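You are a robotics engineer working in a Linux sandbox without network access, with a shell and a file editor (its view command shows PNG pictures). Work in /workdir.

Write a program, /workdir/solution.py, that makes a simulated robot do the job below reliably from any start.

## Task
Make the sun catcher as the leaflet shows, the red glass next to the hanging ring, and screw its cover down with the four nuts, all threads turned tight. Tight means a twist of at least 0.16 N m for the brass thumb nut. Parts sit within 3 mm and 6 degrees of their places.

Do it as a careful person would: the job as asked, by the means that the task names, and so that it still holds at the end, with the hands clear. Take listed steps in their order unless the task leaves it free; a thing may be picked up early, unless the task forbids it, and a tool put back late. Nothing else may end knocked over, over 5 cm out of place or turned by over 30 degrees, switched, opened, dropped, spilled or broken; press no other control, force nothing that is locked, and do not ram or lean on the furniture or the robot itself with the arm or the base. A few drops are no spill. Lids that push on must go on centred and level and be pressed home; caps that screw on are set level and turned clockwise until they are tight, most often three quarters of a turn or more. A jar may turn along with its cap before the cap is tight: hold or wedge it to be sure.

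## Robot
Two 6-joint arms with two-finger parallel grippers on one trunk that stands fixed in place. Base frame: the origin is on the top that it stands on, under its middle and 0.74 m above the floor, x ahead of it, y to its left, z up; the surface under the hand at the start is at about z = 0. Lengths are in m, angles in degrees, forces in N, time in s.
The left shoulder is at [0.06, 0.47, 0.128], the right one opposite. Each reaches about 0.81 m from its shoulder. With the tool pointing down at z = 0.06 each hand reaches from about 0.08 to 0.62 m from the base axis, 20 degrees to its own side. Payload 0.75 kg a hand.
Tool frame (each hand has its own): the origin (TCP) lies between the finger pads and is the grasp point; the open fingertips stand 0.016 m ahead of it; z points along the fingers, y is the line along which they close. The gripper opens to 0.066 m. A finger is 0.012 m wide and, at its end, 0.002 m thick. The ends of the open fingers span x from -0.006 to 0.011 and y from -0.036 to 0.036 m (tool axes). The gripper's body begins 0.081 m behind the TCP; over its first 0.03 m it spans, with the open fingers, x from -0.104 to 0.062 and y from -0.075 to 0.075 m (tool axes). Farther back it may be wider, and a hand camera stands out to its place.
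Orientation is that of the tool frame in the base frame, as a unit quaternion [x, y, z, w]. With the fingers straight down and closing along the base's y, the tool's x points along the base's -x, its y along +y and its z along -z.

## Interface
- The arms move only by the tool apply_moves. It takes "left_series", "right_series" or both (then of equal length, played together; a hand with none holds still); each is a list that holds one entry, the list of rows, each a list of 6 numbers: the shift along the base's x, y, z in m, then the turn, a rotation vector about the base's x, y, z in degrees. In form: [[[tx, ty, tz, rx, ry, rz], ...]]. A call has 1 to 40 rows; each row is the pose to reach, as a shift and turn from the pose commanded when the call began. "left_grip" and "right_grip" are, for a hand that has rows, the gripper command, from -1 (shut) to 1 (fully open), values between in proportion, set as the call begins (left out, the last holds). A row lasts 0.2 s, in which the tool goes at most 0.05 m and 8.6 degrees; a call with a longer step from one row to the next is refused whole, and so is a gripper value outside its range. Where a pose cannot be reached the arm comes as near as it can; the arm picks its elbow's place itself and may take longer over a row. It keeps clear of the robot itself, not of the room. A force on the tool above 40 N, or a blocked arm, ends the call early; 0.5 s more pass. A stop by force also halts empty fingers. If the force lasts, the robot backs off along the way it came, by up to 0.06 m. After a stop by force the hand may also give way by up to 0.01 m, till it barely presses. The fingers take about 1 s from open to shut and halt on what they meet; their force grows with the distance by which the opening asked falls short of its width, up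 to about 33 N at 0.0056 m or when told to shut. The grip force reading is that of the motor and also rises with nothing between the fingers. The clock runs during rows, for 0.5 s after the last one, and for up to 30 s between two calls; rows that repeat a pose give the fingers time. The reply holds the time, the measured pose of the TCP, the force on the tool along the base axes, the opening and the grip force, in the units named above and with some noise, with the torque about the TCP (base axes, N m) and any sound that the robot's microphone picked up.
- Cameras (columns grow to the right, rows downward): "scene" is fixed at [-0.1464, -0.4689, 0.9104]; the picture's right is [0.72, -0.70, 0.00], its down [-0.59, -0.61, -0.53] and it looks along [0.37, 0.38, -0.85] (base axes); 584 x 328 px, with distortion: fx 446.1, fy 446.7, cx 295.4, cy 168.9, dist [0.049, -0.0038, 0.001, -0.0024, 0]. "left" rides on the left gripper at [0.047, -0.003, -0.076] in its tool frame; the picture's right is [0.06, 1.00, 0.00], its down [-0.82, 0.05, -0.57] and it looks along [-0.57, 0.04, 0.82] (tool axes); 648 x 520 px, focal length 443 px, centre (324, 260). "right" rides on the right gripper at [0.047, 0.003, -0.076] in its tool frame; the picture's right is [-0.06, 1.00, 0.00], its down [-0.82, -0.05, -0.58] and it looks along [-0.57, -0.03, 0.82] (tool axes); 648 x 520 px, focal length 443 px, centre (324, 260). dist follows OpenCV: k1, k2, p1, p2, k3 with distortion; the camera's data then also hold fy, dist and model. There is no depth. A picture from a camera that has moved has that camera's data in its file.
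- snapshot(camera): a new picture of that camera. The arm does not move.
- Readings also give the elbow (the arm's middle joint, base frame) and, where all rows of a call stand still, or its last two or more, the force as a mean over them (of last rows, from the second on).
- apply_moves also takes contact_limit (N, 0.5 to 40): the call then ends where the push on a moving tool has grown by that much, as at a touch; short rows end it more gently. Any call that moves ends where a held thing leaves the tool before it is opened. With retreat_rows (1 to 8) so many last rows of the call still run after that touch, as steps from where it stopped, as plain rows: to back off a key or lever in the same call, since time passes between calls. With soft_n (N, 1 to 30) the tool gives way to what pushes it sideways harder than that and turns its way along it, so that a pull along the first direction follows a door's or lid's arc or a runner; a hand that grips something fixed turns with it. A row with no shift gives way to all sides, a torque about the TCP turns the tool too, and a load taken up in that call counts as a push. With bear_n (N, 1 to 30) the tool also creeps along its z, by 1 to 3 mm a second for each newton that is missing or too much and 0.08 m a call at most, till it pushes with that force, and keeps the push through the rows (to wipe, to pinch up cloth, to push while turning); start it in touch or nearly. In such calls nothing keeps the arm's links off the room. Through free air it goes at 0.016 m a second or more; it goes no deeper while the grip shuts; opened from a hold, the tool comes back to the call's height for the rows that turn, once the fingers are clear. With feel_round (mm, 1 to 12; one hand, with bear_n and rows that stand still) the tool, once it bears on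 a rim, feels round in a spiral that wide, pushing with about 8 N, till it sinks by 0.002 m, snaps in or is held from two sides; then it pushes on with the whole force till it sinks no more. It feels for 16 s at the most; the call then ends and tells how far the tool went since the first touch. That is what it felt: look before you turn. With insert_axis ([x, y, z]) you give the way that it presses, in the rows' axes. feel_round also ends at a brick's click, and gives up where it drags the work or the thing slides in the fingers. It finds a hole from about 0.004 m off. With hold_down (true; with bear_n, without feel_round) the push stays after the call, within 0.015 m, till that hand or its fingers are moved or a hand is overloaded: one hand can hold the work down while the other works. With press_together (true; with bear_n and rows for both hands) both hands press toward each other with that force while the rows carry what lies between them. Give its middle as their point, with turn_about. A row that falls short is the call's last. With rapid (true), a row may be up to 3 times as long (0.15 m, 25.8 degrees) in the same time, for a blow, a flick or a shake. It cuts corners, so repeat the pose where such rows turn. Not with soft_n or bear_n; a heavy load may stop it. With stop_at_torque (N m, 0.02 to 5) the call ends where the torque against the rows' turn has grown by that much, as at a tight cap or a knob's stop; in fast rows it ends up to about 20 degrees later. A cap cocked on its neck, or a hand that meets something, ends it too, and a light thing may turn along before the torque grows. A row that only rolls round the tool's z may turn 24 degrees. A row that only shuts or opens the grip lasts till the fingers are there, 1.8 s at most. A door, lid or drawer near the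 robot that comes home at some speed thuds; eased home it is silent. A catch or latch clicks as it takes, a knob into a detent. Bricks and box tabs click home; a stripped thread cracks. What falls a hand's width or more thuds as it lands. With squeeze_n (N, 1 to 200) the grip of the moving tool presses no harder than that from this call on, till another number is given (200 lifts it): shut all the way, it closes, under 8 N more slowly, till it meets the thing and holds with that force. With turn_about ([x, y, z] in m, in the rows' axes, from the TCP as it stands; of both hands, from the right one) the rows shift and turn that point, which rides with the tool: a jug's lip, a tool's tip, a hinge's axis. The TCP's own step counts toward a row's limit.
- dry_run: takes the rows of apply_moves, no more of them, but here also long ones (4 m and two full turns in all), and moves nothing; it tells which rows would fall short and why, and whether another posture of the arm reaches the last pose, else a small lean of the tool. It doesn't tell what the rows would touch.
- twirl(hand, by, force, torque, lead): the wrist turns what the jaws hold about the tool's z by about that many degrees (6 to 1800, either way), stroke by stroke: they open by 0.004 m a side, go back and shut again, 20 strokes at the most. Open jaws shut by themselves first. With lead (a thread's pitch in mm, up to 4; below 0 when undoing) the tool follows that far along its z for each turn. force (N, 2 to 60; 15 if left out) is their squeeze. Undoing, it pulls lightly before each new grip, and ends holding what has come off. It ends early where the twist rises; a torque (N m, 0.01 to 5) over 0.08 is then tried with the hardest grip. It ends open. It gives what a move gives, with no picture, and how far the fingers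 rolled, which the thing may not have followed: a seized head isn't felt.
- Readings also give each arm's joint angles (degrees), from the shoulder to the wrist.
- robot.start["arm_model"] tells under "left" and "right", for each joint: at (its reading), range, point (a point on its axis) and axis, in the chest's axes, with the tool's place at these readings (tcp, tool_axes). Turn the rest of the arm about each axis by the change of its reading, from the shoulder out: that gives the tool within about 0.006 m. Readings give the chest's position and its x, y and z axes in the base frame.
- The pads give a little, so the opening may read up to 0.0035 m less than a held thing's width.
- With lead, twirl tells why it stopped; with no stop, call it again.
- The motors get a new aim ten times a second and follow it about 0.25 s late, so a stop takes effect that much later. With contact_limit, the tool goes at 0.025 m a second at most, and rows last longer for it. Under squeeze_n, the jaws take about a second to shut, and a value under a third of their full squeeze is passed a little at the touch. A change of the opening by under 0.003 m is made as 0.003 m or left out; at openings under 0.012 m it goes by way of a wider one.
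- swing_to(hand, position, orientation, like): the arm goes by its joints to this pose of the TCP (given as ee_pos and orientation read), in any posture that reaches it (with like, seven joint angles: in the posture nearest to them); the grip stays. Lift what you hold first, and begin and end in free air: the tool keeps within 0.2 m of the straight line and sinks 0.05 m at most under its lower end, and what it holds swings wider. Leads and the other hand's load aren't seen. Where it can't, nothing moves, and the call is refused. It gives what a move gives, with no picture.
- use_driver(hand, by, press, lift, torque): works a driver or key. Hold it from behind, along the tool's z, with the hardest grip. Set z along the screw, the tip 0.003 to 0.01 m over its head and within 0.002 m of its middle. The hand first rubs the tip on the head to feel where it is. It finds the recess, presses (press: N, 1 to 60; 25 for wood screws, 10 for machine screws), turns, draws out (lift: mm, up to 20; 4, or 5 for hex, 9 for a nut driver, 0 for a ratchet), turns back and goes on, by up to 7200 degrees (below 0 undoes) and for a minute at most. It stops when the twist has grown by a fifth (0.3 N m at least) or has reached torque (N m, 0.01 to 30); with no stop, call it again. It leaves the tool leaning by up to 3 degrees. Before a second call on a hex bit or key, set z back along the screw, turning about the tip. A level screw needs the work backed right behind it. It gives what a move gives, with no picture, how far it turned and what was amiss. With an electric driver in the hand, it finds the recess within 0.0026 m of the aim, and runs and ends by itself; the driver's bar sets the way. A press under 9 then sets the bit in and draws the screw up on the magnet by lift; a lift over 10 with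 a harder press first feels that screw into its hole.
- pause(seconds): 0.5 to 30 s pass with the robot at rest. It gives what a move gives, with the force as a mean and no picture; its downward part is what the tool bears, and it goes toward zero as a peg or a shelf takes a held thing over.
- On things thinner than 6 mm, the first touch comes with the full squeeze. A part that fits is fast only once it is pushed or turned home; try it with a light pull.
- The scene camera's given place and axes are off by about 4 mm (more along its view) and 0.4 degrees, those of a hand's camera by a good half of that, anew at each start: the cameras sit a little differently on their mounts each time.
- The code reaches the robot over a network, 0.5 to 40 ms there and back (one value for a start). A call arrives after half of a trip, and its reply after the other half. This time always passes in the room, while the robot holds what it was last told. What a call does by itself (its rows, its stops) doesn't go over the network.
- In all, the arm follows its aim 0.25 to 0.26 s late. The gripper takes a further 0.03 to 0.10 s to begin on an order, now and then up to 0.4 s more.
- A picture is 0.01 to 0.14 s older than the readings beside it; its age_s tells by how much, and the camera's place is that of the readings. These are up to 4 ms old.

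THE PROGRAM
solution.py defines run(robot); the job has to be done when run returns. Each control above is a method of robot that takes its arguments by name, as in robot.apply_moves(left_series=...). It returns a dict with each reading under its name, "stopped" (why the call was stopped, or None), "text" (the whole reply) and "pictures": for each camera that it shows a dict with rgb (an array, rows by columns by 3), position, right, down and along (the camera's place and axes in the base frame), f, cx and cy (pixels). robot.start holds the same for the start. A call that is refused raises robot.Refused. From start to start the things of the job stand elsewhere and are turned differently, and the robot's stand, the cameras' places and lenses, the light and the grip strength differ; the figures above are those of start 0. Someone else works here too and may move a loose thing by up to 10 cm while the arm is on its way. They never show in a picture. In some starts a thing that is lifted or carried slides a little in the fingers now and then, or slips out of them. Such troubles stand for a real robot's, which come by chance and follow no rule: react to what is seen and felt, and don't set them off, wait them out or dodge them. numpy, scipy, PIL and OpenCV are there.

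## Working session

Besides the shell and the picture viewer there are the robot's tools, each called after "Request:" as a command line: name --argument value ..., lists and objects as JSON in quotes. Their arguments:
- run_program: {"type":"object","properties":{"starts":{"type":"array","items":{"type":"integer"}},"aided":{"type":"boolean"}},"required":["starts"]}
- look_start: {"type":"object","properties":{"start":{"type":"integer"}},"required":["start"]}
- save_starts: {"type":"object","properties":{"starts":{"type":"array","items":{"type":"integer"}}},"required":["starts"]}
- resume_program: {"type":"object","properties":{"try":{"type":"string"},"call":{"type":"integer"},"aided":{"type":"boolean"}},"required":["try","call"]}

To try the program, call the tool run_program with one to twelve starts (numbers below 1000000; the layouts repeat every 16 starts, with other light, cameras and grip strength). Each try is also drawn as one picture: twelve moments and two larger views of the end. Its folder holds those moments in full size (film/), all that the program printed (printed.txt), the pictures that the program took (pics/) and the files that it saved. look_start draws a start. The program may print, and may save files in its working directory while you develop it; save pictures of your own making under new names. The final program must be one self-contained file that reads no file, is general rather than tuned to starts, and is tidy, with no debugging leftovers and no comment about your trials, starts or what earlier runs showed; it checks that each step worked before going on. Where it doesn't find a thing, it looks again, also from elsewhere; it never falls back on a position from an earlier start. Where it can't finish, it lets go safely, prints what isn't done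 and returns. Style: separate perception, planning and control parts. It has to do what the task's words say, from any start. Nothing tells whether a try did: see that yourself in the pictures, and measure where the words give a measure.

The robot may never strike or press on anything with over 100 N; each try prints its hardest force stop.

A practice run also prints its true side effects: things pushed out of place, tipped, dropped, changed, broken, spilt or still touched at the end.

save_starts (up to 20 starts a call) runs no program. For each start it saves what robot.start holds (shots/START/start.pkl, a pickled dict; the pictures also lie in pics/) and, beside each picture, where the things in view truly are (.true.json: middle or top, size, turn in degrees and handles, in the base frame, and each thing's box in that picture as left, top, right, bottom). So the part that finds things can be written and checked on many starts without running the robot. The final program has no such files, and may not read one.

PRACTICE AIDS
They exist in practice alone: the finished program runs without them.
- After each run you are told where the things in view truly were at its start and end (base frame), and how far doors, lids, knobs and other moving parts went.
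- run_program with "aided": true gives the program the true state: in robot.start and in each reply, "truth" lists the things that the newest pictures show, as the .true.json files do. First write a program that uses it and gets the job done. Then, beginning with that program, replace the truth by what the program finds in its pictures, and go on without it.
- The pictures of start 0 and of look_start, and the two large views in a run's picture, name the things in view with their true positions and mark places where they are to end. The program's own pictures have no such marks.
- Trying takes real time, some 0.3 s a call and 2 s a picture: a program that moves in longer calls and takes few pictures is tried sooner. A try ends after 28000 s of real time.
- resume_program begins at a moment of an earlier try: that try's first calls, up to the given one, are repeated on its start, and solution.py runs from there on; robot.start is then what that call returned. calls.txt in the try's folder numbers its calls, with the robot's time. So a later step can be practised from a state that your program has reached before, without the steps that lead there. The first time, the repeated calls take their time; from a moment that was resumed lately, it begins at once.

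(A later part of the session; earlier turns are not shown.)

```bash
cd /workdir && sed -n 1,300p src/60_job.py
```

```text
# ======================================================================
# Control: the job, step by step
# ======================================================================

IN_HAND = np.r_[2 * MM, 3 * MM, 3 * MM, 5 * DEG, 4 * DEG, 3 * DEG]
TURN = 2 * np.pi
SNUG, TIGHT, WELL_TIGHT = 0.07, 0.16, 0.2  # twists in N m
LOOSE_GAP = 1.5 * MM  # between a nut and the cover, till all four are on
NUT_SPARE = 20 * MM
STILL = np.r_[[2 * MM] * 3, [2 * DEG] * 3]

# The views that calibrate an arm: its turn from straight out, then the stance.
CALIBRATING = [(0, (0.12, 0.22, 0)), (0, (0.2, 0.1, -25)), (-70, (0.01, 0.1, 0)), (0, (0.0, 0.09, 0)),
               (0, (0.03, 0.15, 10)), (70, (0.01, 0.1, 0)), (130, (0.02, 0.12, 10))]


class Job:
    TRIES = 7

    def __init__(self, robot):
        self.robot = robot
        self.arms = [Arm(robot, "right"), Arm(robot, "left")]
        self.bench = Bench()
        self.planner = Planner(self.arms, self.bench)
        self.ready = False
        self.last_seen = None
        self.gaps = {}
        self.tight = set()

    # ---- getting about and looking

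    def park(self, arm):
        target = self.planner.parking(arm)
        if np.linalg.norm(arm.tool[:3, 3] - target[:3, 3]) > 0.04:
            arm.follow(self.planner.first_feasible(arm, [(None, [target])])[1])

    def give_way_to(self, arm):
        for other in self.arms:
            if other is not arm:
                self.park(other)

    def look(self, arm):
        view = arm.look()
        if self.ready and arm.load is None:
            self.bench.notice(view)
        return view

    def look_at(self, arm, point, stances, unlike=(), facing=None):
        self.give_way_to(arm)
        arm.follow(self.planner.viewpoint(arm, point, stances, unlike, facing), opening=FULL_OPENING)
        return self.look(arm)

    def search(self, near):
        """Views of the table, from near outward, each with its arm and the point looked at."""
        for spot in [np.r_[near[:2], 0.0]] + self.planner.search_spots(near):
            arm = self.planner.arm_for(spot, empty=True)
            try:
                yield arm, spot, self.look_at(arm, spot, WIDE)
            except Trouble:
                continue

    def find_frame(self, near):
        """Find the frame anew, and tell from its ring how it is turned."""
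        plate, offset = self.bench.top
        for arm, spot, view in self.search(near):
            fit = find_plate(plate, view, spot, FRAME_TOP + offset[2, 3], 0.14)
            views, evidence = [], np.zeros(8)
            while fit and fit.support > 0.7 and len(views) < 4:
                place = in_eighths(fit.place, views[-1][1]) if views else fit.place
                views.append((view, place))
                evidence += ring_evidence(view, place @ inverse(offset))
                if len(views) > 1 and np.diff(np.sort(evidence))[-1] > 0.35:
                    self.bench.frame = place @ inverse(offset) @ level_pose((0, 0, 0), evidence.argmax() * EIGHTH)
                    return
                view = self.look_at(arm, place[:3, 3], NEAR, [seen for seen, _ in views[1:]])
                fit = find_plate(plate, view, place[:3, 3], FRAME_TOP + offset[2, 3], 0.06)
        raise Trouble("the frame is nowhere to be seen")

    # ---- getting ready

    def calibrate(self, arm):
        """Fit the arm's calibration to views of the frame; return the frame and the views."""
        middle = self.bench.frame[:3, 3]
        out = np.arctan2(*(middle - arm.kin.shoulder)[1::-1])
        views, sightings = [], []
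        for turn, stance in CALIBRATING:
            try:
                view = self.look_at(arm, middle, [stance], facing=out + turn * DEG * np.sign(arm.kin.shoulder[1]))
            except Trouble:
                continue
            fit = find_plate(FRAME, view, middle, FRAME_TOP, 0.06)
            if fit and fit.support > 0.75:
                views.append(view)
                sightings.append((view.q, view.to_camera @ in_eighths(fit.place, self.bench.frame)))
        if len(views) < 4:
            raise Trouble(f"the {arm.side} camera saw the frame too seldom")
        frame, misses = arm.model.fit(sightings)
        if np.sort(misses)[-1] > 12:
            raise Trouble(f"the {arm.side} camera's views of the frame disagree")
        return frame, views

    def get_ready(self):
        """Find the frame, calibrate both arms on it, and look the table over."""
        for arm in self.arms:
            self.park(arm)
        self.find_frame(np.array([0.3, 0.0, 0.0]) if self.bench.frame is None else self.bench.frame[:3, 3])
        frames, views = zip(*(self.calibrate(arm) for arm in self.arms))
        frame = link([arm.model for arm in self.arms], frames)
        if frame is None:
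            raise Trouble("the two cameras disagree on where the frame is")
        everything = sum(views, [])
        for view in everything:
            view.update()
        evidence = sum(ring_evidence(view, frame) for view in everything)
        self.bench.frame = frame @ level_pose((0, 0, 0), evidence.argmax() * EIGHTH)
        self.bench.leaflet = locate_leaflet(everything)
        for arm, own in zip(self.arms[::-1], views[::-1]):
            self.bench.learn_table(own)
            for x, y in ((0.4, 0.24), (0.24, 0.26), (0.08, 0.25), (0.14, 0.06)):
                try:
                    everything.append(self.look_at(arm, np.array([x, y * np.sign(arm.kin.shoulder[1]), 0.0]), WIDE))
                except Trouble:
                    continue
        self.bench.leaflet = locate_leaflet(everything)
        for view in everything:
            self.bench.notice(view)
        self.ready = True
        return True

    # ---- finding and taking a part

    def examine(self, arm, kind, position):
        """The pose of the part that seems to lie at position, from close by; or None."""
        solid, views = SOLIDS[kind], []
        for _ in range(3):
            views.append(self.look_at(arm, position, CLOSE, views))
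            blob = nearest_blob(views[-1], solid, position, 0.04)
            if blob is None and len(views) == 1:
                continue
            position = position if blob is None else blob.position
            if len(views) > 1:
                fit = find_solid(solid, views, position, 0.03)
                if fit is None or fit.support < 0.45:
                    return None
                if fit.support > (0.84 if len(views) == 2 else 0.68) - 0.08 * (kind == "brass"):
                    return fit.place
        return None

    def examine_cover(self, arm, position):
        """The pose of the cover, with its holes on the odd spokes and its x axis between the rails; or None."""
        views, places = [], []
        for stances in (WIDE, NEAR, NEAR, NEAR):
            views.append(self.look_at(arm, position, stances, views[1:]))
            fit = find_plate(COVER, views[-1], position, COVER_STORED_TOP, 0.08)
            if fit is None or fit.support < 0.7:
                return None
            places.append(in_eighths(fit.place, places[0]) if places else fit.place)
            position = fit.position
            holes = sum(map(hole_evidence, views, places))
            if len(views) > 1 and abs(holes) > 1.0:
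                places = [place @ level_pose((0, 0, 0), EIGHTH * (holes < 0)) for place in places]
                return places[-1] @ level_pose((0, 0, 0), 2 * EIGHTH * (sum(map(rail_evidence, views, places)) < 0))
        return None

    def seek(self, slot):
        """Find a loose part for the slot; return the arm that should take it and its pose."""
        goal, tried = self.bench.position(slot), []
        near = goal if self.last_seen is None else self.last_seen
        searching = None
        while True:
            leads = [lead for lead in self.bench.leads if lead.kind == slot.kind
                     and all(flat_distance(lead.position, old) > 0.025 for old in tried)
                     and min(self.planner.stretch(arm, lead.position) for arm in self.arms) < 0.62]
            lead = min(leads, key=lambda lead: flat_distance(lead.position, near) + 0.6 * lead.doubt, default=None)
            if lead is None:
                searching = searching or self.search(tried[0] if tried else near)
                if next(searching, None) is None:
                    raise Trouble("no such part is to be seen")
                continue
            tried.append(lead.position)
            arm = self.planner.arm_for(lead.position, goal)
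            try:
                place = self.examine_cover(arm, lead.position) if slot == COVER_SLOT else self.examine(arm, slot.kind, lead.position)
            except Trouble:
                place = None
            self.bench.forget(slot.kind, lead.position)
            if place is not None:
                self.bench.add_lead(Lead(slot.kind, place[:3, 3], 0.0))
                return arm, place

    def take(self, arm, slot, lying):
        """Grip the part, lift it, and see how it sits in the fingers."""
        part = PARTS[slot.kind]
        self.last_seen = lying[:3, 3]
        grip, route = self.planner.grasp(arm, part, lying, [self.bench.frame @ place for place in slot.places])
        arm.follow(route, opening=part.width + part.spare)
        fit = refit(part.shape, [arm.look()], lying, STILL, around((3, 0, 0, 0, 0, 0), (0, 3, 0, 0, 0, 0)))
        if fit.support < 0.55:
            raise Trouble("the part is no longer where it was")
        lying = fit.place
        target = lying @ grip
        arm.settle(target @ pose((0, 0, -12 * MM)), np.array([1.5, 2.0, 2.5]) * MM, step=0.01)
        arm.settle(target, np.array([1.2, 2.0, 1.3]) * MM, tries=2, step=0.006, free=False)
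        short = -apply(inverse(target), arm.tool[:3, 3])[2]
        if short > 4.5 * MM:
            raise Trouble("the fingers do not get down beside the part")
        if short > 1.5 * MM:
            arm.move(target @ pose((0, 0, -short - 0.5 * MM)), free=False)
        arm.grip(0.0)
        arm.load = Load(part, inverse(arm.tool) @ lying, lying)
        if not arm.holds:
            arm.load = None
            arm.grip(part.width + part.spare)
            raise Trouble("the fingers did not close on the part's faces")
        self.bench.forget(slot.kind, lying[:3, 3])
        arm.move(self.planner.raised(shifted(arm.tool, 0.02 * UP), arm.load), step=0.015, free=False)
        if slot != COVER_SLOT:
            self.check_load(arm, arm.look())

    def check_load(self, arm, view):
        """See how the load sits in the fingers now."""
        load = arm.load
        if not arm.holds:
            raise Trouble("the part has left the fingers")
        turns = [(0, 0, 0, 0, 0, 3)] if load.part.kind == "cover" else [(0, 0, 0, 9, 0, 0), (0, 0, 0, 0, 7, 0)]
        starts = around((3, 0, 0, 0, 0, 0), (0, 3, 0, 0, 0, 0), (0, 0, 3, 0, 0, 0), *turns)
        fit = refit(load.part.shape, [view], arm.tool @ load.held, IN_HAND, starts, arm.hulls(view))
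        if fit.support < 0.55:
            raise Trouble("the part is not seen in the fingers as it should be")
        load.held = inverse(arm.tool) @ fit.place

    def set_down(self, arm, goal):
        """Put the load on bare table, where the arm that suits goal can take it."""
        load = arm.load
        self.give_way_to(arm)
        for places in self.planner.resting_places(arm, goal):
            try:
                place, route = self.planner.placing(arm, places)
            except Trouble:
                continue
            arm.follow(route)
            arm.move(shifted(place, 6 * MM * UP) @ inverse(load.held), step=0.015, free=False)
            arm.press(rows=6, bear_n=2)
            arm.let_go(load.part.spare)
            self.last_seen = place[:3, 3]
            self.bench.add_lead(Lead(load.part.kind, place[:3, 3], 0.0))
            return
        raise Trouble("there is no bare place to put the part down")

    # ---- bringing a part to its slot

    def observe(self, arm, watcher):
        """See through the watcher's camera where the load and the frame are; False if the frame is not there."""
        view = watcher.look()
        self.check_load(arm, view)
        return self.bench.track(view, [arm.load.corners(arm.tool)] + arm.hulls(view))

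    def offset(self, arm, place):
        """The step from a place on the frame to the load."""
        return difference(arm.tool @ arm.load.held, self.bench.frame @ place)

    def hover(self, arm, place, height, **options):
        arm.move(shifted(self.bench.frame @ place, height * UP) @ inverse(arm.load.held), **options)

    def bring(self, arm, slot, watcher):
        """Carry the load to above its slot; return its place in the frame's axes, or None if that is out of reach."""
        for _ in range(3):
            if watcher is arm:
                self.give_way_to(arm)
            elif not self.bench.track(watcher.look()):
                self.watch_frame(watcher)
            try:
                place, route = self.planner.placing(arm, [self.bench.frame @ place for place in slot.places])
            except Trouble:
                return None
            place = inverse(self.bench.frame) @ place
            arm.follow(route)
            if self.observe(arm, watcher):
                return place
            self.find_frame(self.bench.frame[:3, 3])
        raise Trouble("the frame does not stay in sight")

    def line_up(self, arm, watcher, place, height):
        """Hold the load this high above its place, as exactly as the arm allows."""
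        size = np.linalg.norm(arm.load.part.shape.corners[:, :2], axis=1).max()
        for tolerance in np.array([0.8, 0.9, 1.0, 1.2, 1.4, 1.6]) * MM:
            self.hover(arm, place, height, step=0.012)
            if not self.observe(arm, watcher):
                raise Trouble("the frame is no longer where it was")
            off = self.offset(arm, place)
            if np.hypot(np.linalg.norm(off[:2]), off[5] * size) < tolerance and off[2] < height + 4 * MM:
                return

    def enter(self, arm, watcher, place, rim):
        """Lower the load past the rim or the studs' tops, which it meets this high above its place."""
        for _ in range(3):
            self.line_up(arm, watcher, place, rim + 3 * MM)
            self.hover(arm, place, rim - 5 * MM, step=0.004, free=False)
            if self.offset(arm, place)[2] > rim - 2.5 * MM:
                arm.press(bear_n=6, feel_round=4, insert_axis=[0, 0, -1])
```

```bash
cd /workdir && sed -n 300,562p src/60_job.py; cat dev/x_trace.py dev/build.py dev/ed.py
```

```text
                arm.press(bear_n=6, feel_round=4, insert_axis=[0, 0, -1])
            if self.offset(arm, place)[2] < rim - 2.5 * MM:
                return
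            arm.rise(12 * MM)
        raise Trouble("it does not go in")

    def confirm(self, slot, arm=None):
        """Whether the slot's part is seen in its place, if need be from other sides. arm is one that is there."""
        views, noes = [], 0
        while noes < 3 and len(views) < 5:
            position = self.bench.position(slot)
            if views or arm is None:
                arm = arm or self.planner.arm_for(position)
                views.append(self.look_at(arm, position, NEAR if slot == COVER_SLOT else CLOSE, views))
            else:
                views.append(arm.look())
            if self.bench.track(views[-1]):
                verdict = self.bench.sits(views[-1], slot)
                if verdict:
                    return True
                noes += verdict is not None
            elif len(views) == 2:
                self.find_frame(self.bench.frame[:3, 3])
        self.bench.done.remove(slot)
        self.last_seen = self.bench.position(slot)
        self.bench.add_lead(Lead(slot.kind, self.last_seen, 0.0))
        return False

    def fetch(self, slot):
        """Bring a part to above the slot, handing it over by way of the table if need be."""
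        for _ in range(4):
            arm, lying = self.seek(slot)
            self.take(arm, slot, lying)
            place = self.bring(arm, slot, arm)
            if place is not None:
                return arm, place
            self.set_down(arm, self.bench.position(slot))
        raise Trouble("neither hand reaches its place")

    def seat_glass(self, slot):
        arm, place = self.fetch(slot)
        self.enter(arm, arm, place, FRAME_TOP - POCKET_FLOOR)
        arm.sink(self.offset(arm, place)[2])
        arm.let_go()
        return arm

    def watch_frame(self, watcher):
        """Point a camera at the frame from beside it."""
        for _ in range(2):
            if self.bench.track(self.look_at(watcher, self.bench.frame[:3, 3], ASIDE)):
                return
            self.find_frame(self.bench.frame[:3, 3])
        raise Trouble("the frame does not stay in sight")

    def lay_cover(self, slot):
        """The cover hides the frame from the hand that holds it, so the other hand watches."""
        arm, lying = self.seek(slot)
        watcher = next(other for other in self.arms if other is not arm)
        self.watch_frame(watcher)
        self.take(arm, slot, lying)
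        place = self.bring(arm, slot, watcher)
        if place is None:
            raise Trouble("the hand does not reach the frame with it")
        self.enter(arm, watcher, place, STUD_TOP - POCKET_FLOOR - GLASS_HEIGHT)
        arm.sink(self.offset(arm, place)[2] - 3 * MM)
        arm.let_go(12 * MM)
        return arm

    def start_nut(self, slot):
        """Slide a nut down its stud and give it the first turn."""
        arm, place = self.fetch(slot)
        self.enter(arm, arm, place, NUT_HEIGHT)
        arm.sink(self.offset(arm, place)[2] - THREAD_LENGTH + 1 * MM)
        start = arm.wrist
        arm.roll(self.planner.spare_roll(arm), 8 * DEG, 1.5 * MM, stop_at_torque=SNUG)
        self.gaps[slot] = THREAD_LENGTH - (arm.wrist - start) / TURN * THREAD_PITCH
        arm.let_go(NUT_SPARE, 35 * MM)
        return arm

    def put(self, slot):
        """Put the slot's part in, unless it is there already; True if it is then seen in its place."""
        arm = None
        if slot not in self.bench.done:
            arm = {"cover": self.lay_cover, "brass": self.start_nut}.get(slot.kind, self.seat_glass)(slot)
            self.bench.done.append(slot)
        return self.confirm(slot, arm)

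    def check_glass(self):
        """Look all the glass over once more before it is covered."""
        arm = self.planner.arm_for(self.bench.frame[:3, 3])
        doubtful, views = list(GLASS_SLOTS), []
        while doubtful and len(views) < 2:
            views.append(self.look_at(arm, self.bench.frame[:3, 3], NEAR, views))
            if self.bench.track(views[-1]):
                doubtful = [slot for slot in doubtful if not self.bench.sits(views[-1], slot)]
        for slot in doubtful:
            self.persist(self.put, slot)
        return True

    # ---- turning the nuts

    def go_to_nut(self, slot, span):
        """Bring a hand above the nut; return the arm and the wrist angles between which it can turn there."""
        seat = self.bench.position(slot)
        arm = min(self.arms, key=lambda arm: flat_distance(arm.tool[:3, 3], seat))
        there = flat_distance(arm.tool[:3, 3], seat) < 0.015
        if not there:
            arm = self.planner.arm_for(seat)
            self.give_way_to(arm)
        (low, high), route = self.planner.sweep(arm, seat, span)
        if not (there and low - 10 * DEG < arm.wrist < high + 10 * DEG):
            arm.follow(route, opening=2 * NUT_RADIUS + NUT_SPARE)
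        return arm, low, high

    def sight_nut(self, arm, slot):
        view = arm.look()
        self.bench.track(view)
        nut = self.bench.nut_on_stud(view, slot)
        if nut is None:
            self.find_frame(self.bench.frame[:3, 3])
            self.persist(self.put, slot)
            raise Trouble("the nut was not where it was expected")
        return nut

    def grip_nut(self, arm, slot, pad):
        """Come down round the nut and grip it, with it at pad along the tool's x; return its gap as seen."""
        nut = self.sight_nut(arm, slot)
        seat = self.bench.position(slot)
        target = self.planner.astride(np.r_[nut[:2], seat[2]], arm.tool) @ pose((-pad, 0, 0))
        if flat_distance(arm.tool[:3, 3], target[:3, 3]) > 6 * MM:
            arm.settle(shifted(target, 0.02 * UP), np.array([2.0, 2.0, 3.0]) * MM, step=0.01)
        arm.settle(target, np.array([0.8, 0.8, 1.3]) * MM, tries=3, step=0.006)
        arm.grip(0.0)
        if abs(arm.opening - 2 * NUT_RADIUS) > 4 * MM:
            arm.grip(2 * NUT_RADIUS + NUT_SPARE)
            raise Trouble("the fingers did not close on the nut")
        return nut[2] - seat[2]

    def stroke(self, arm, slot, start, by):
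        """Turn the nut from this wrist angle on; return its gap as seen before, and whether it came to bear."""
        arm.wind(start)
        gap = self.grip_nut(arm, slot, 1 * MM)
        start = arm.wrist
        bears = arm.roll(by, 10 * DEG, by / TURN * THREAD_PITCH, **{"stop_at_torque": SNUG} if by > 0 else {})
        self.gaps[slot] -= (arm.wrist - start) / TURN * THREAD_PITCH
        arm.let_go(NUT_SPARE, 28 * MM)
        return gap, bears

    def run_down(self, slot):
        """Spin the nut down to just above the cover, which one nut alone would lever up."""
        arm, low, high = self.go_to_nut(slot, TURN)
        lags = [0.0]
        for _ in range(int(10 * TURN / (high - low))):
            expected = self.gaps[slot]
            rest = (expected - LOOSE_GAP) / THREAD_PITCH * TURN
            if rest < 45 * DEG:
                return True
            gap, _ = self.stroke(arm, slot, low, min(rest, high - low))
            lags.append(gap - expected)
            if min(lags[-2:]) > 2 * MM:
                self.gaps[slot] += min(lags[-2:])
                lags.append(0.0)
        raise Trouble("the nut does not go down its thread")

    def make_snug(self, slot):
        """Turn the nut until it bears. The first one rocks the cover before that, so it is eased back again."""
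        arm, low, high = self.go_to_nut(slot, TURN)
        bears = False
        for _ in range(int(6 * TURN / (high - low))):
            before, bears = bears, self.stroke(arm, slot, low, high - low)[1]
            if bears and (before or self.gaps[slot] < 0.6 * MM):
                if slot == NUT_SLOTS[0]:
                    self.stroke(arm, slot, max(arm.wrist, low + TURN / 4), -TURN / 4)
                return True
        raise Trouble("the nut does not come to bear")

    def tighten(self, slot):
        """Turn the nut with the hardest grip until the twist, less the wrist's own friction, shows that it is tight."""
        self.tight.discard(slot)
        arm, low, _ = self.go_to_nut(slot, 105 * DEG)
        twists = []
        for _ in range(12):
            arm.wind(low)
            friction = np.mean(list(arm.twists(3)))
            self.grip_nut(arm, slot, PAD_MIDDLE)
            twists.append(np.mean(list(arm.twists(4))[1:]) - friction)
            arm.let_go(NUT_SPARE, 28 * MM)
            if twists[-1] > WELL_TIGHT or len(twists) > 3 and np.mean(twists[-3:]) > TIGHT:
                self.tight.add(slot)
                return True
        raise Trouble(f"the twist stays at {np.mean(twists[-3:]):.2f} N m")

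    # ---- keeping at it

    def recover(self):
        """After trouble: bring the fingers clear, put down what they hold and look for what they lost."""
        for arm in self.arms:
            lost = arm.load is not None and not arm.holds
            if lost:
                self.last_seen, arm.load = arm.tool[:3, 3] * [1, 1, 0], None
            if arm.load is None and arm.squeeze > 10:
                arm.grip(arm.opening + 8 * MM)
            if self.planner.raised(arm.tool, arm.load)[2, 3] > arm.tool[2, 3] + 0.01:
                arm.rise(0.045)
            if lost:
                self.look_at(arm, self.last_seen, NEAR + WIDE)
        for arm in self.arms:
            if arm.load:
                self.set_down(arm, self.bench.frame[:3, 3])

    def persist(self, step, *slot):
        """Try a step until it reports success."""
        name = step.__name__.replace("_", " ") + "".join(f" {each}" for each in slot)
        self.last_seen = None
        for _ in range(self.TRIES):
            try:
                if any(arm.load for arm in self.arms):
                    self.recover()
                if step(*slot):
                    return
                print(f"{name}: it is not seen in its place")
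            except Trouble as trouble:
                print(f"{name}: {trouble}")
                with contextlib.suppress(Trouble):
                    self.recover()
        raise GivingUp(name)

    def carry_out(self):
        self.persist(self.get_ready)
        for slot in GLASS_SLOTS:
            self.persist(self.put, slot)
        self.persist(self.check_glass)
        self.persist(self.put, COVER_SLOT)
        for slot in NUT_SLOTS:
            self.persist(self.put, slot)
            self.persist(self.run_down, slot)
        for slot in NUT_SLOTS:
            self.persist(self.make_snug, slot)
        for slot in NUT_SLOTS * 2:
            self.persist(self.tighten, slot)

    def stand_clear(self):
        with contextlib.suppress(Trouble):
            self.recover()
        for arm in self.arms:
            with contextlib.suppress(Trouble):
                self.park(arm)

    def report(self):
        missing = [f"{slot} is not in place" for slot in [*GLASS_SLOTS, COVER_SLOT, *NUT_SLOTS] if slot not in self.bench.done]
        loose = [f"{slot} is not tight" for slot in NUT_SLOTS if slot in self.bench.done and slot not in self.tight]
        print("Not done: " + "; ".join(missing + loose) if missing or loose else "The sun catcher is assembled and its nuts are tight.")


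def run(robot):
    job = Job(robot)
    try:
        job.carry_out()
    except GivingUp as step:
        print(f"Giving up at this step: {step}")
    finally:
        job.stand_clear()
        job.report()
# ---- tracing of the job
U=np.array([1e3]*3+[1/DEG]*3)
_T=open('trace.txt','w');_depth=[0]
def _calls(): return [e for e in LOG if e['kind']=='call']
def tr(*a):
    c=next((e for e in reversed(LOG) if e['kind']=='call' and 'clock' in e['reply']),None)
    print('%4d %6.1f %s'%((c['n'],c['reply']['clock'],'  '*_depth[0]) if c else (0,0,'')),*a,file=_T,flush=True)
def fmt(x):
    if isinstance(x,Arm): return x.side[0].upper()
    if isinstance(x,Slot): return '%s%d'%(x.kind,x.number)
    if isinstance(x,View): return '#'+getattr(x,'file','?').split('_')[0]
    if isinstance(x,Fit): return 'fit(%s s%.2f v%.2f n%d)'%(fmt(x.place),x.support,x.in_sight,x.count)
    if isinstance(x,np.ndarray):
        if x.shape==(4,4): return '[%.0f %.0f %.0f y%.0f t%.0f]'%(*(x[:3,3]*1e3),yaw_of(x)/DEG,tilt_of(x)/DEG)
        if x.shape==(3,): return '(%.0f %.0f %.0f)'%tuple(x*1e3)
        if x.shape==(6,): return '<%.1f %.1f %.1f|%.1f %.1f %.1f>'%tuple(x*U)
        return ''
    if isinstance(x,tuple) or isinstance(x,list) and x and isinstance(x[0],View): return ' '.join(fmt(y) for y in x)
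    if isinstance(x,float): return '%.3f'%x
    if isinstance(x,(str,bool,np.bool_,int)) or x is None: return str(x)
    return ''
def wrap_in(owner,name,nest=False,post=None,args=slice(None)):
    get=(lambda:owner[name]) if isinstance(owner,dict) else (lambda:getattr(owner,name))
    try: f=get()
    except (KeyError,AttributeError): return
    def g(*a,**k):
        head=name+' '+' '.join(s for s in map(fmt,a[args]) if s)
        if nest: tr(head);_depth[0]+=1
        t=_tm.process_time()
        try: r=f(*a,**k)
        except Trouble as e:
            _depth[0]-=nest;tr('!!',name,e);raise
        _depth[0]-=nest;t=_tm.process_time()-t
        x=post(r,*a,**k) if post else fmt(r)
        if not nest or x not in('None',''): tr(('=' if nest else head+' ->'),x,'cpu%.1f'%t if t>1.5 and not nest else '')
        return r
    g.__name__=name
    if isinstance(owner,dict): owner[name]=g
    else: setattr(owner,name,g)
for n in('get_ready','find_frame','calibrate','seek','examine','take','set_down','bring','confirm','seat_glass','recover','lay_cover','examine_cover','watch_frame','enter','start_nut','run_down','make_snug','tighten','check_glass','inspect'): wrap_in(Job,n,True)
wrap_in(Job,'offset',args=slice(1,2))
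[wrap_in(globals(),n,args=slice(0,1),post=lambda r,*a:'%.2f'%r) for n in('hole_evidence','rail_evidence')]
wrap_in(Bench,'sits')
wrap_in(Job,'grip_nut',args=slice(0,0),post=lambda r,j,a,s,*_:'h %.1f exp %.1f frame %s'%(r*1e3,j.gaps[s]*1e3,fmt(j.bench.frame)))
def _truth():
    T=next((e['truth'] for e in reversed(LOG) if e['kind']=='view'),None) or []
    return ' '.join('%s %s y%.0f t%s'%(t['name'][-3:],(np.array(t['centre'])*1e3).round().astype(int),t['yaw'],t['tilt']) for t in T if 'nut' in t['name'] and t['centre'][2]>.025 or 'cover' in t['name'])
wrap_in(Arm,'roll',args=slice(0,0),post=lambda r,a,by,*_,**k:'%.0f %s q6 %.0f tw %.2f gf %.0f %s %s'%(by/DEG,r,a.wrist/DEG,a.twist,a.reply[a.side+'_grip_force'],' | '.join(extra(a.reply))[-150:],_truth() if k or a.opening<.03 else ''))
for n in('find_solid','find_plate'): wrap_in(globals(),n,args=slice(1,2))
wrap_in(globals(),'link');wrap_in(globals(),'locate_leaflet',args=slice(0,0))
wrap_in(globals(),'refit',args=slice(1,2),post=lambda r,sh,v,g,*a,**k:'%s s%.2f v%.2f'%(fmt(np.r_[(inverse(g)@r.place)[:3,3],rotation_vector(inverse(g)@r.place)]),r.support,r.in_sight))
wrap_in(Calibration,'fit',post=lambda r,*a:'%s miss %s'%(fmt(r[0]),r[1].round(1)))
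wrap_in(Arm,'press',post=lambda r,a,*_,**k:'%s F%s'%(' | '.join(extra(a.reply))[-260:].replace('the right tool went since the first touch','').replace('the left tool went since the first touch',''),a.force.round(0)))
wrap_in(Arm,'grip',post=lambda r,a,*_,**k:'%.1f'%(a.opening*1e3))
wrap_in(Arm,'settle',post=lambda r,a,t,*_,**k:'%s %s'%(r,(apply(inverse(t),a.tool[:3,3])*1e3).round(1)),args=slice(0,1))
def _grasp(r,pl,arm,part,lying,places):
    g=r[0];z=g[:3,2];T=lying@g
    return 'lean %.0f room %.0f stretch %.0f stops %d'%(np.arccos(-z[2])/DEG,pl.room(T)*1e3,pl.stretch(arm,T[:3,3])*1e3,len(r[1]))
wrap_in(Planner,'grasp',post=_grasp,args=slice(1,2))
_track=Bench.track
def _track2(self,view,*a):
    f=self.frame;r=_track(self,view,*a);d=difference(self.frame,f)
    if not r or np.abs(d*U).max()>1.5: tr('track',fmt(view),r,fmt(d))
    return r
Bench.track=_track2
_can=Arm.can_follow
def _can2(self,p):
    r=_can(self,p)
    if not r: tr('dry run refused',LOG[-1]['reply']['text'][:110].replace('\n',' '))
    return r
Arm.can_follow=_can2
_persist=Job.persist
def _persist2(self,step,*slot):
    _persist(self,step,*slot)
    n=_calls()[-1]['n'];r=self.robot
    plain=lambda o,skip=():{k:v for k,v in vars(o).items() if k not in skip}
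    B=plain(self.bench,('table_shade','leads','done'))
    _pk.dump(dict(arms=[dict(plain(a,('robot','kin','model','slack','reply')),values=a.model.values,slack_=plain(a.slack)) for a in self.arms],bench=B,
        shade=[self.bench.table_shade[a.model] for a in self.arms],leads=[plain(l) for l in self.bench.leads],done=[(x.kind,x.number) for x in self.bench.done],gaps={k.number:v for k,v in self.gaps.items()}),open('state_%d.pkl'%n,'wb'))
    tr('DONE',*map(fmt,slot),'state',n,fmt(self.bench.frame))
Job.persist=_persist2

def restore(robot,run_dir,n):
    robot.start=_pk.load(open('/workdir/runs/%s/log.pkl'%run_dir,'rb'))[0];S=_pk.load(open('/workdir/runs/%s/state_%d.pkl'%(run_dir,n),'rb'))
    job=Job(robot);robot.n=n;job.ready=True
    for a,d,sh in zip(job.arms,S['arms'],S['shade']):
        a.model.values=d.pop('values');a.model.fitted=True;vars(a.slack).update(d.pop('slack_'));vars(a).update(d);job.bench.table_shade[a.model]=sh
    vars(job.bench).update(S['bench']);job.bench.leads=[Lead(**l) for l in S['leads']];job.bench.done=[Slot(*x) for x in S['done']]
    job.gaps={Slot('brass',k):v for k,v in S.get('gaps',{}).items()}
    return job
_refit=refit
def refit(shape,views,guess,spread,starts,occluders=()):
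    r=_refit(shape,views,guess,spread,starts,occluders);note('fit',files=[v.file for v in views],guess=guess,place=r.place,shape=[k for k,p in PARTS.items() if p.shape is shape]);return r
import sys,glob
s='\n\n'.join(open(f).read().rstrip('\n')+'\n' for f in sorted(glob.glob('/workdir/src/*.py')))
open('/workdir/dev/lib.py','w').write(s)
if len(sys.argv)>1:
    s+=open('/workdir/dev/harness.py').read()
    for f in sys.argv[1:]:
        if f!='-': s+='\n'+open(f).read()
compile(s,'solution.py','exec')
open('/workdir/solution.py','w').write(s)
def sub(path,*pairs):
    path='/workdir/'+path;s=open(path).read()
    for a,b in pairs:
        assert s.count(a)==1,(path,a,s.count(a));s=s.replace(a,b)
    open(path,'w').write(s)
def between(path,a,b=None):
    s=open('/workdir/'+path).read();i=s.index(a);return s[i:s.index(b,i)] if b else s[i:]
```

```bash
cd /workdir && cat dev/harness.py dev/data.py dev/nuts.py dev/calls.py dev/x_res.py | head -220; ls runs; ls runs/021*/ | head -40; ls shots | head -50
```

```text
# ---------------- dev harness
import pickle as _pk, time as _tm, os as _os, traceback as _tb
np.set_printoptions(linewidth=200, suppress=True, precision=2)
LOG = []
class Logged:
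    def __init__(s, robot):
        s._r = robot; s.start = robot.start; s.Refused = robot.Refused; s.n = 0; s.npic = 0
    def __getattr__(s, name):
        def f(**kw):
            o = getattr(s._r, name)(**kw)
            s.n += 1
            c = {k: v for k, v in o.items() if k != 'pictures'}
            c['pictures'] = {k: {a: b for a, b in p.items() if a != 'rgb'} for k, p in o.get('pictures', {}).items()}
            for k in c['pictures']:
                fs = sorted((x for x in _os.listdir('pics') if x.endswith(k + '.png')), key=lambda x: int(x.split('_')[0]))
                c['pictures'][k]['file'] = fs[-1] if fs else None
                o['pictures'][k]['file'] = c['pictures'][k]['file']
            LOG.append(dict(kind='call', name=name, args=kw, reply=c, n=s.n))
            return o
        return f
def note(kind, **kw): LOG.append(dict(kind=kind, **kw))
def extra(o): return [l for l in o['text'].split('\n') if not l.startswith(('left_', 'right_', 'chest', 'clock')) and 'joints allow' not in l]
_look = Arm.look
def _look2(self):
    v = _look(self)
    v.file = LOG[-1]['reply']['pictures'][self.side]['file']
    note('view', side=self.side, picture=LOG[-1]['reply']['pictures'][self.side], q=self.q.copy(), opening=self.opening, values=self.model.values.copy(), truth=LOG[-1]['reply'].get('truth'), tag=getattr(self, 'tag', ''))
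    return v
Arm.look = _look2
_learn = Slack.learn
def _learn2(self, levers, directions, rest):
    note('slack', id=id(self), levers=levers, directions=directions, rest=rest, expected=self.expected(levers, directions)); _learn(self, levers, directions, rest)
Slack.learn = _learn2
_plain_run = globals().get('run')
def run(robot):
    r = Logged(robot)
    try:
        (globals().get('experiment') or _plain_run)(r)
    except Exception:
        _tb.print_exc()
    finally:
        _pk.dump((r.start, LOG), open('log.pkl', 'wb'))
import sys;sys.path.insert(0,'/workdir/dev')
from lib import *
import pickle,time
np.set_printoptions(linewidth=200,suppress=True,precision=2)
U=np.array([1e3]*3+[1/DEG]*3)
class Run:
    def __init__(s,name):
        s.name=name;s.st,s.log=pickle.load(open(f'/workdir/runs/{name}/log.pkl','rb'))
        s.kin={a:Kinematics(s.st,a) for a in('left','right')}
        s.cal={a:Calibration(s.kin[a],s.st['pictures'][a],a) for a in s.kin}
        s.entries=[e for e in s.log if e['kind']=='view']
        s.truth={}
        for e in s.entries:
            for t in e['truth'] or []: s.truth[(t['name'],tuple(t['centre']))]=t
    def view(s,e,logged=False):
        p=dict(e['picture']);p['rgb']=cv2.imread(f"/workdir/runs/{s.name}/pics/{p['file']}")[...,::-1]
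        c=s.cal[e['side']]
        if logged:
            import copy;c=copy.copy(c);c.values=e['values'];c.fitted=bool(np.any(e['values']))
        v=View(p,c,e['q'],e['opening']);v.file=p['file'];v.entry=e;return v
    def views(s,side=None,tag=None,logged=False): return [s.view(e,logged) for e in s.entries if side in(None,e['side']) and tag in(None,e['tag'])]
    def byfile(s,n): return [s.view(e,True) for e in s.entries if int(e['picture']['file'].split('_')[0])==n][0]
    def things(s,word): return [t for k,t in s.truth.items() if word in k[0]]
def draw(view,items,sc=2,mask=True,crop=None):
    im=cv2.resize(view.rgb[...,::-1].astype(np.uint8),None,fx=sc,fy=sc,interpolation=cv2.INTER_CUBIC)
    P=lambda X:np.round(((view.project(X)+.5)*sc-.5)*16).clip(-1e6,1e6).astype(np.int32)
    for shape,place in items:
        E=shape.edges(apply(inverse(place),view.eye)) if hasattr(shape,'edges') else shape
        cv2.polylines(im,list(P(apply(place,E))),False,(255,255,0),1,cv2.LINE_AA,4)
    if mask:
        cs,_=cv2.findContours(view.fingers,cv2.RETR_LIST,cv2.CHAIN_APPROX_SIMPLE)
        cv2.polylines(im,[(c*sc).astype(np.int32) for c in cs],True,(255,0,255),1)
    if crop is not None:
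        (u,v),r=crop;im=cv2.getRectSubPix(im,(int(2*r*sc),int(2*r*sc)),(float(u*sc),float(v*sc)))
    cv2.putText(im,view.file[:-4],(4,14),0,.45,(255,0,255),1)
    return im
def montage(path,ims,cols):
    h=max(i.shape[0] for i in ims);w=max(i.shape[1] for i in ims);rows=-(-len(ims)//cols);c=np.zeros((rows*h,cols*w,3),np.uint8)
    for k,i in enumerate(ims): c[k//cols*h:k//cols*h+i.shape[0],k%cols*w:k%cols*w+i.shape[1]]=i
    cv2.imwrite(path,c)
SETS=['008_start3','009_start1','009_start2','009_start4','009_start5']
import sys;sys.path.insert(0,'/workdir/dev')
import pickle,numpy as np
name=sys.argv[1];a,b=int(sys.argv[2]),int(sys.argv[3])
st,log=pickle.load(open(f'/workdir/runs/{name}/log.pkl','rb'))
W=lambda x:(x+180)%360-180
def state(o,side):
    T=o.get('truth') or [];p=np.array(o[side+'_ee_pos'])
    N=[t for t in T if 'nut' in t['name']];C=[t for t in T if 'cover' in t['name']]
    if not N or not C: return None
    n=min(N,key=lambda t:np.linalg.norm(np.array(t['centre'])[:2]-p[:2]))
    return n,C[0]
line='';prev=None
for e in log:
    if e['kind']!='call' or not a<=e['n']<=b or e['name']!='apply_moves': continue
    k=e['args'];o=e['reply'];side='left' if 'left_series' in k else 'right'
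    rows=np.array(k[side+'_series'][0]);g=k.get(side+'_grip')
    s=state(o,side)
    if g==-1:
        print(line);n,c=s or ({},{})
        line='%d %s %s gf%.0f w%.1f z%.0f fr%.2f|'%(e['n'],side[0],(np.array(n.get('centre',[0,0,0]))*1e3).round().astype(int),o[side+'_grip_force'],o[side+'_grip_width']*1e3,o[side+'_ee_pos'][2]*1e3,np.mean(fr[-3:]) if 'fr' in dir() else 0);prev=s
    elif abs(rows[-1,5])>8 and np.abs(rows[-1,:2]).max()<1e-4:
        if o[side+'_grip_width']<.03:
            d=''
            if s and prev: d='(%.0f%s)'%(-W(s[0]['yaw']-prev[0]['yaw']-s[1]['yaw']+prev[1]['yaw']),' c%.0f'%-W(s[1]['yaw']-prev[1]['yaw']) if s[1]['yaw']!=prev[1]['yaw'] else '')
            line+=' %s%.2f%s%s'%('[%.0f]'%-rows[-1,5] if abs(rows[-1,5])>13 else '',o[side+'_ft_torque'][2],d,' STOP' if o['stopped'] else '');prev=s
        else: fr=(fr if 'fr' in dir() else [])+[o[side+'_ft_torque'][2]]
print(line)
import sys;sys.path.insert(0,'/workdir/dev')
from data import *
r=Run(sys.argv[1]);a,b=int(sys.argv[2]),int(sys.argv[3])
for e in r.log:
    if e['kind']!='call' or not a<=e['n']<=b: continue
    k=e['args'];o=e['reply']
    side='left' if 'left_series' in k or k.get('hand')=='left' or k.get('camera')=='left' else 'right'
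    rows=k.get(side+'_series',[[]])[0]
    opts={x:y for x,y in k.items() if 'series' not in x and x not in('hand','camera','like','position','orientation')}
    last=np.array(rows[-1])*[1e3,1e3,1e3,1,1,1] if rows else ''
    if e['name']=='dry_run': continue
    print(e['n'],e['name'][:5],side[0],len(rows),last,opts,'t%.1f'%o.get('clock',0),'p',(np.array(o.get(side+'_ee_pos',[0]*3))*1e3).round(1),'q',np.array(o.get(side+'_joint angles',[0]*7))[[0,1,3,4,5,6]],'F',o.get(side+'_wrist_force'),'T',o.get(side+'_ft_torque'),'w',o.get(side+'_grip_width'),o.get('stopped') or '')
def experiment(robot):
    job=restore(robot,'019_start3',760)
    b=job.bench
    def nut(arm,s):
        arm.look();T=LOG[-1]['truth'];p=b.position(s)
        n=min((t for t in T if 'nut' in t['name']),key=lambda t:flat_distance(t['centre'],p));c=[t for t in T if 'cover' in t['name']][0]
        return n['yaw'],'nut %s y%.0f cover y%.0f z%.0f tool-nut %s'%((np.array(n['centre'])*1e3).round(),n['yaw'],c['yaw'],c['centre'][2]*1e3,(apply(inverse(arm.tool),n['centre'])*1e3).round(0))
    def tw(arm): return arm.torque@arm.kin.forward(arm.q)[:3,2]*-1
    def go(s,snug):
        arm=job.planner.arm_for(b.position(s));job.give_way_to(arm)
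        (low,high),route=job.planner.sweep(arm,b.position(s));arm.follow(route,opening=NUT_OPENING)
        for _ in range(4*snug):
            if job.stroke(arm,s,low,high-low,False)[1]: break
        return arm
    def regrip(arm,s,pad=3*MM):
        if not arm.synced: arm.sync()
        if arm.wrist>30*DEG: arm.roll(-60*DEG-arm.wrist,20*DEG)
        job.straddle(arm,s,pad);arm.grip(0.0);tr(' gripped',nut(arm,s)[1],'T %.2f'%tw(arm))
    plain=Arm.roll.__closure__
    def step(arm,by):
        whole=np.r_[0,0,0,arm.command[:3,2]*by*DEG];arm.call([np.r_[0,0,0,np.degrees(whole[3:])]]);arm.command=nudged(arm.command,whole)
    def fine(arm,s,by=3,n=9):
        regrip(arm,s);y0=nut(arm,s)[0];still=0
        for i in range(n):
            ts=[]
            for k in range(3): step(arm,by);ts.append(tw(arm))
            arm.call(np.zeros((1,6)));ts.append(tw(arm))
            y,txt=nut(arm,s);tr('  fine w %.0f'%(arm.wrist/DEG),np.round(ts,2),txt,extra(arm.reply))
            still=still+1 if abs(wrap(y-y0,360))<3 else 0;y0=y
            if still>=2: break
        arm.grip(NUT_OPENING)
    def part(f):
        try: f()
        except Exception as e: tr('EXC',repr(e))
        for a in job.arms:
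            if a.tool[2,3]<.07: a.grip(NUT_OPENING);a.rise(.04)
    A,C,B,D=NUT_SLOTS
    def p1(s):
        arm=go(s,1);fine(arm,s)
    def p2():
        arm=go(B,1)
        for th in (.10,.13,.16,.19,.22):
            regrip(arm,B);w=arm.wrist;arm.roll(40*DEG,2*DEG,stop_at_torque=th);tr(' th',th,'went %.0f'%((arm.wrist-w)/DEG));arm.grip(NUT_OPENING)
        tr(nut(arm,B)[1])
    def p3():
        arm=go(D,1);regrip(arm,D,1*MM)
        r=arm.read(robot.twirl(hand=arm.side,by=90,force=30,torque=.2,lead=1));arm.lose_track();tr('twirl',extra(r),'w %.0f'%(arm.wrist/DEG),nut(arm,D)[1])
        arm.grip(NUT_OPENING);fine(arm,D,n=5)
    def p4():
        arm=go(A,0);fine(arm,A,n=5);fine(arm,A,-2,5)
    for f in (lambda:p1(A),lambda:p1(C),p2,p3,p4): part(f)
002_start1
003_start0
004_start0
005_start0
006_start0
007_start0
008_start3
009_start1
009_start2
009_start4
009_start5
010_start1
010_start3
011_start1
011_start3
012_start1
012_start3
013_start3
014_start3
015_start3
016_start3
017_start3
018_start3
019_start3
020_start3
021_start10
021_start11
021_start12
021_start13
021_start14
021_start15
021_start16
021_start18
021_start6
021_start7
021_start8
021_start9
runs/021_start10/:
calls.txt
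film
film.png
log.pkl
pics
printed.txt
solution.py
state_108.pkl
state_142.pkl
state_169.pkl
state_197.pkl
state_227.pkl
state_259.pkl
state_288.pkl
state_317.pkl
state_348.pkl
state_357.pkl
state_388.pkl
state_439.pkl
state_485.pkl
state_551.pkl
state_597.pkl
state_665.pkl
state_711.pkl
state_738.pkl
state_784.pkl
state_812.pkl
state_84.pkl
trace.txt

runs/021_start11/:
calls.txt
film
film.png
log.pkl
pics
printed.txt
solution.py
state_1038.pkl
0
1
10
11
12
13
14
15
2
3
4
5
6
7
8
9
```

```bash
cd /workdir && cat dev/dry0.py dev/dry2.py dev/dry3.py; python - <<'E'
import json,glob,numpy as np,pickle
for s in range(16):
    T={}
    for f in glob.glob(f'shots/{s}/pics/*.true.json')+glob.glob(f'shots/{s}/*.true.json'):
        d=json.load(open(f))
        d=d if isinstance(d,list) else d.get('things',d)
        for t in d: T[t['name']]=t
    st=pickle.load(open(f'shots/{s}/start.pkl','rb'))
    sh={a:np.array(st['arm_model'][a]['point'][0])+np.array(st['chest position']) for a in('left','right')}
    out=[]
    for n,t in T.items():
        c=np.array(t.get('centre',t.get('top',[0,0,0])))
        d=[np.linalg.norm(c[:2]-sh[a][:2]) for a in sh]
        if min(d)<.2 or 'frame' in n or 'cover' in n: out.append('%s(%d %d;%d/%d)'%(n[:14],c[0]*1e3,c[1]*1e3,d[0]*1e3,d[1]*1e3))
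    print(s,len(T),np.round(sh['left'][:2],3),np.round(sh['right'][:2],3),' '.join(out))
E
```

```text
import sys;sys.path.insert(0,'/workdir/dev')
from data import *
import re,glob,collections
D=[];why=collections.Counter()
for p in sorted(glob.glob('/workdir/runs/02[1-9]*')):
    r=Run(p.split('/')[-1]);last=r.st
    for e in r.log:
        if e['kind']!='call': continue
        o=e['reply']
        if e['name']=='dry_run':
            side='left' if 'left_series' in e['args'] else 'right';rows=np.array(e['args'][side+'_series'][0])
            bad=[];w=''
            if 'fall short' in o['text']:
                m=re.search(r'fall short: row ([0-9, ]+)(.*)',o['text'],re.S);bad=[int(x) for x in m.group(1).replace(',',' ').split()];w=re.sub(r'[0-9.]+','#',m.group(2))[:150];why[w]+=1
            kin=r.kin[side];q=np.radians(last[side+'_joint angles'])[kin.JOINTS]
            c=kin.forward(q-Slack().expected(kin.levers(q),np.zeros(6)))
            D.append(dict(run=r.name,n=e['n'],side=side,q=q,poses=[nudged(c,np.r_[x[:3],np.radians(x[3:])]) for x in rows],bad=bad,text=o['text']))
        elif 'left_ee_pos' in o: last=o
pickle.dump(D,open('/tmp/dry.pkl','wb'))
print(len(D),sum(bool(d['bad']) for d in D))
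for k,v in why.most_common(8): print(v,k)
for d in [d for d in D if d['bad'] and d['run'].endswith('t8')][:30:3]:
    T=d['poses'][d['bad'][0]-1];L=d['poses'][-1]
    print(d['n'],len(d['poses']),d['bad'],(T[:3,3]*1e3).round(),'z',T[:3,2],'x',T[:3,0],'| end',(L[:3,3]*1e3).round(),L[:3,2],L[:3,0])
import sys;sys.path.insert(0,'/workdir/dev')
from data import *
R=pickle.load(open('/tmp/dryR.pkl','rb'));R=R[(R[:,1]<.25)]
bad=R[:,0]==1;T=R[:,11:].reshape(-1,3,4);S=np.c_[np.full(len(R),.06),-.47*R[:,9]]
res=[]
def ev(name,f):
    o=np.sort(f);errs=[((f[bad]>t).sum()+(f[~bad]<=t).sum(),t) for t in o[:1600:2]];e,t=min(errs);res.append((e,name,t,np.percentile(f[bad],[90,99,100]),np.percentile(f[~bad],[0,.2,1])))
sets={'hand':HAND,'axis':np.linspace((0,0,0),(0,0,-.2),21),'axis.08':np.linspace((0,0,-.08),(0,0,-.2),13),'bar':np.linspace((0,-.075,-.09),(0,.075,-.09),5),'fing':FINGERS}
for z in (-.06,-.08,-.1,-.12,-.14,-.16):
  for x in (-.02,0,.02): sets['pt%.2f,%.2f'%(x,z)]=np.array([[x,0,z]])
for n,P in sets.items():
    X=np.einsum('nij,pj->npi',T[:,:,:3],P)+T[:,None,:,3]
    h=np.linalg.norm(X[:,:,:2]-S[:,None],axis=2)
    for top in (.04,.08,.1,.128,.15,.18,.22):
        ev('%s top%.2f'%(n,top),np.hypot(h,np.maximum(0,X[:,:,2]-top)).min(axis=1))
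print(bad.sum(),(~bad).sum())
for r in sorted(res,key=lambda r:r[0])[:8]: print(r[0],r[1],'%.3f'%r[2],(r[3]*1e3).round(),(r[4]*1e3).round())
for r in sorted(res,key=lambda r:r[0]):
    if r[1].startswith('hand'): print(r[0],r[1],'%.3f'%r[2],(r[3]*1e3).round(),(r[4]*1e3).round())
import sys;sys.path.insert(0,'/workdir/dev')
from data import *
R=pickle.load(open('/tmp/dryR.pkl','rb'));R=R[(R[:,1]<.25)&(R[:,2]<.12)]
T=R[:,11:].reshape(-1,3,4);im=np.full((520,1040,3),255,np.uint8)
for r,t in sorted(zip(R.tolist(),T),key=lambda a:a[0][0]):
    x,y=t[0,3]-.06,(t[1,3]+.47*r[9])*r[9]
    cv2.circle(im,(int(60+x*2000),int(500-y*2000)),1+int(r[0]),(0,0,255) if r[0] else (0,160,0),-1)
    cv2.circle(im,(int(540+(r[1]-.1)*3000),int(500-r[2]*4000)),1+int(r[0]),(0,0,255) if r[0] else (0,160,0),-1)
for k in (.15,.2): cv2.circle(im,(60,500),int(k*2000),(0,0,0),1);cv2.line(im,(int(540+(k-.1)*3000),0),(int(540+(k-.1)*3000),520),(0,0,0))
f=cv2.imread('runs/021_start8/film.png');print(f.shape)
import glob
g=cv2.imread(sorted(glob.glob('runs/021_start8/film/*'))[-1]);print(g.shape)
g=cv2.resize(g,(int(g.shape[1]*520/g.shape[0]),520))
cv2.imwrite('dev/a.png',np.hstack([im,g]))
0 9 [0.06 0.47] [ 0.06 -0.47] round pocket f(208 14;479/506) blue glass wed(152 -369;843/136) fretted cover(313 260;328/772)
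1 9 [0.06 0.47] [ 0.06 -0.47] round pocket f(355 20;538/571) blue glass wed(110 -353;824/127) fretted cover(375 262;377/796)
2 10 [0.06 0.47] [ 0.06 -0.47] round pocket f(299 24;506/548) blue glass wed(101 -339;810/137) fretted cover(366 268;366/798)
3 10 [0.06 0.47] [ 0.06 -0.47] round pocket f(296 14;513/538) blue glass wed(158 -342;817/161) fretted cover(313 260;328/772)
4 9 [0.06 0.47] [ 0.06 -0.47] round pocket f(341 7;541/553) fretted cover(377 289;364/822)
5 10 [0.06 0.47] [ 0.06 -0.47] round pocket f(279 11;508/528) blue glass wed(102 -331;802/145) fretted cover(377 263;378/798)
6 11 [0.06 0.47] [ 0.06 -0.47] round pocket f(332 -31;570/516) fretted cover(384 241;396/781)
7 9 [0.06 0.47] [ 0.06 -0.47] round pocket f(306 -39;565/496) blue glass wed(203 -356;838/182) fretted cover(313 210;362/725)
8 9 [0.06 0.47] [ 0.06 -0.47] round pocket f(348 8;544/557) blue glass wed(161 -352;828/155) fretted cover(387 251;393/791)
9 10 [0.06 0.47] [ 0.06 -0.47] round pocket f(286 23;500/542) blue glass wed(203 -351;833/185) fretted cover(377 253;384/789)
10 11 [0.06 0.47] [ 0.06 -0.47] round pocket f(342 2;546/549) blue glass wed(193 -340;820/186) fretted cover(376 254;382/790)
11 10 [0.06 0.47] [ 0.06 -0.47] round pocket f(302 7;522/534) fretted cover(360 227;386/758)
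12 9 [0.06 0.47] [ 0.06 -0.47] round pocket f(324 28;514/563) blue glass wed(79 -342;812/129) fretted cover(380 265;379/801)
13 9 [0.06 0.47] [ 0.06 -0.47] round pocket f(290 6;517/528) blue glass wed(80 -323;793/148) fretted cover(368 251;377/783)
14 10 [0.06 0.47] [ 0.06 -0.47] round pocket f(262 11;501/521) fretted cover(330 248;349/767)
15 10 [0.06 0.47] [ 0.06 -0.47] round pocket f(314 5;529/538) blue glass wed(145 -313;787/178) fretted cover(382 235;398/774)
```

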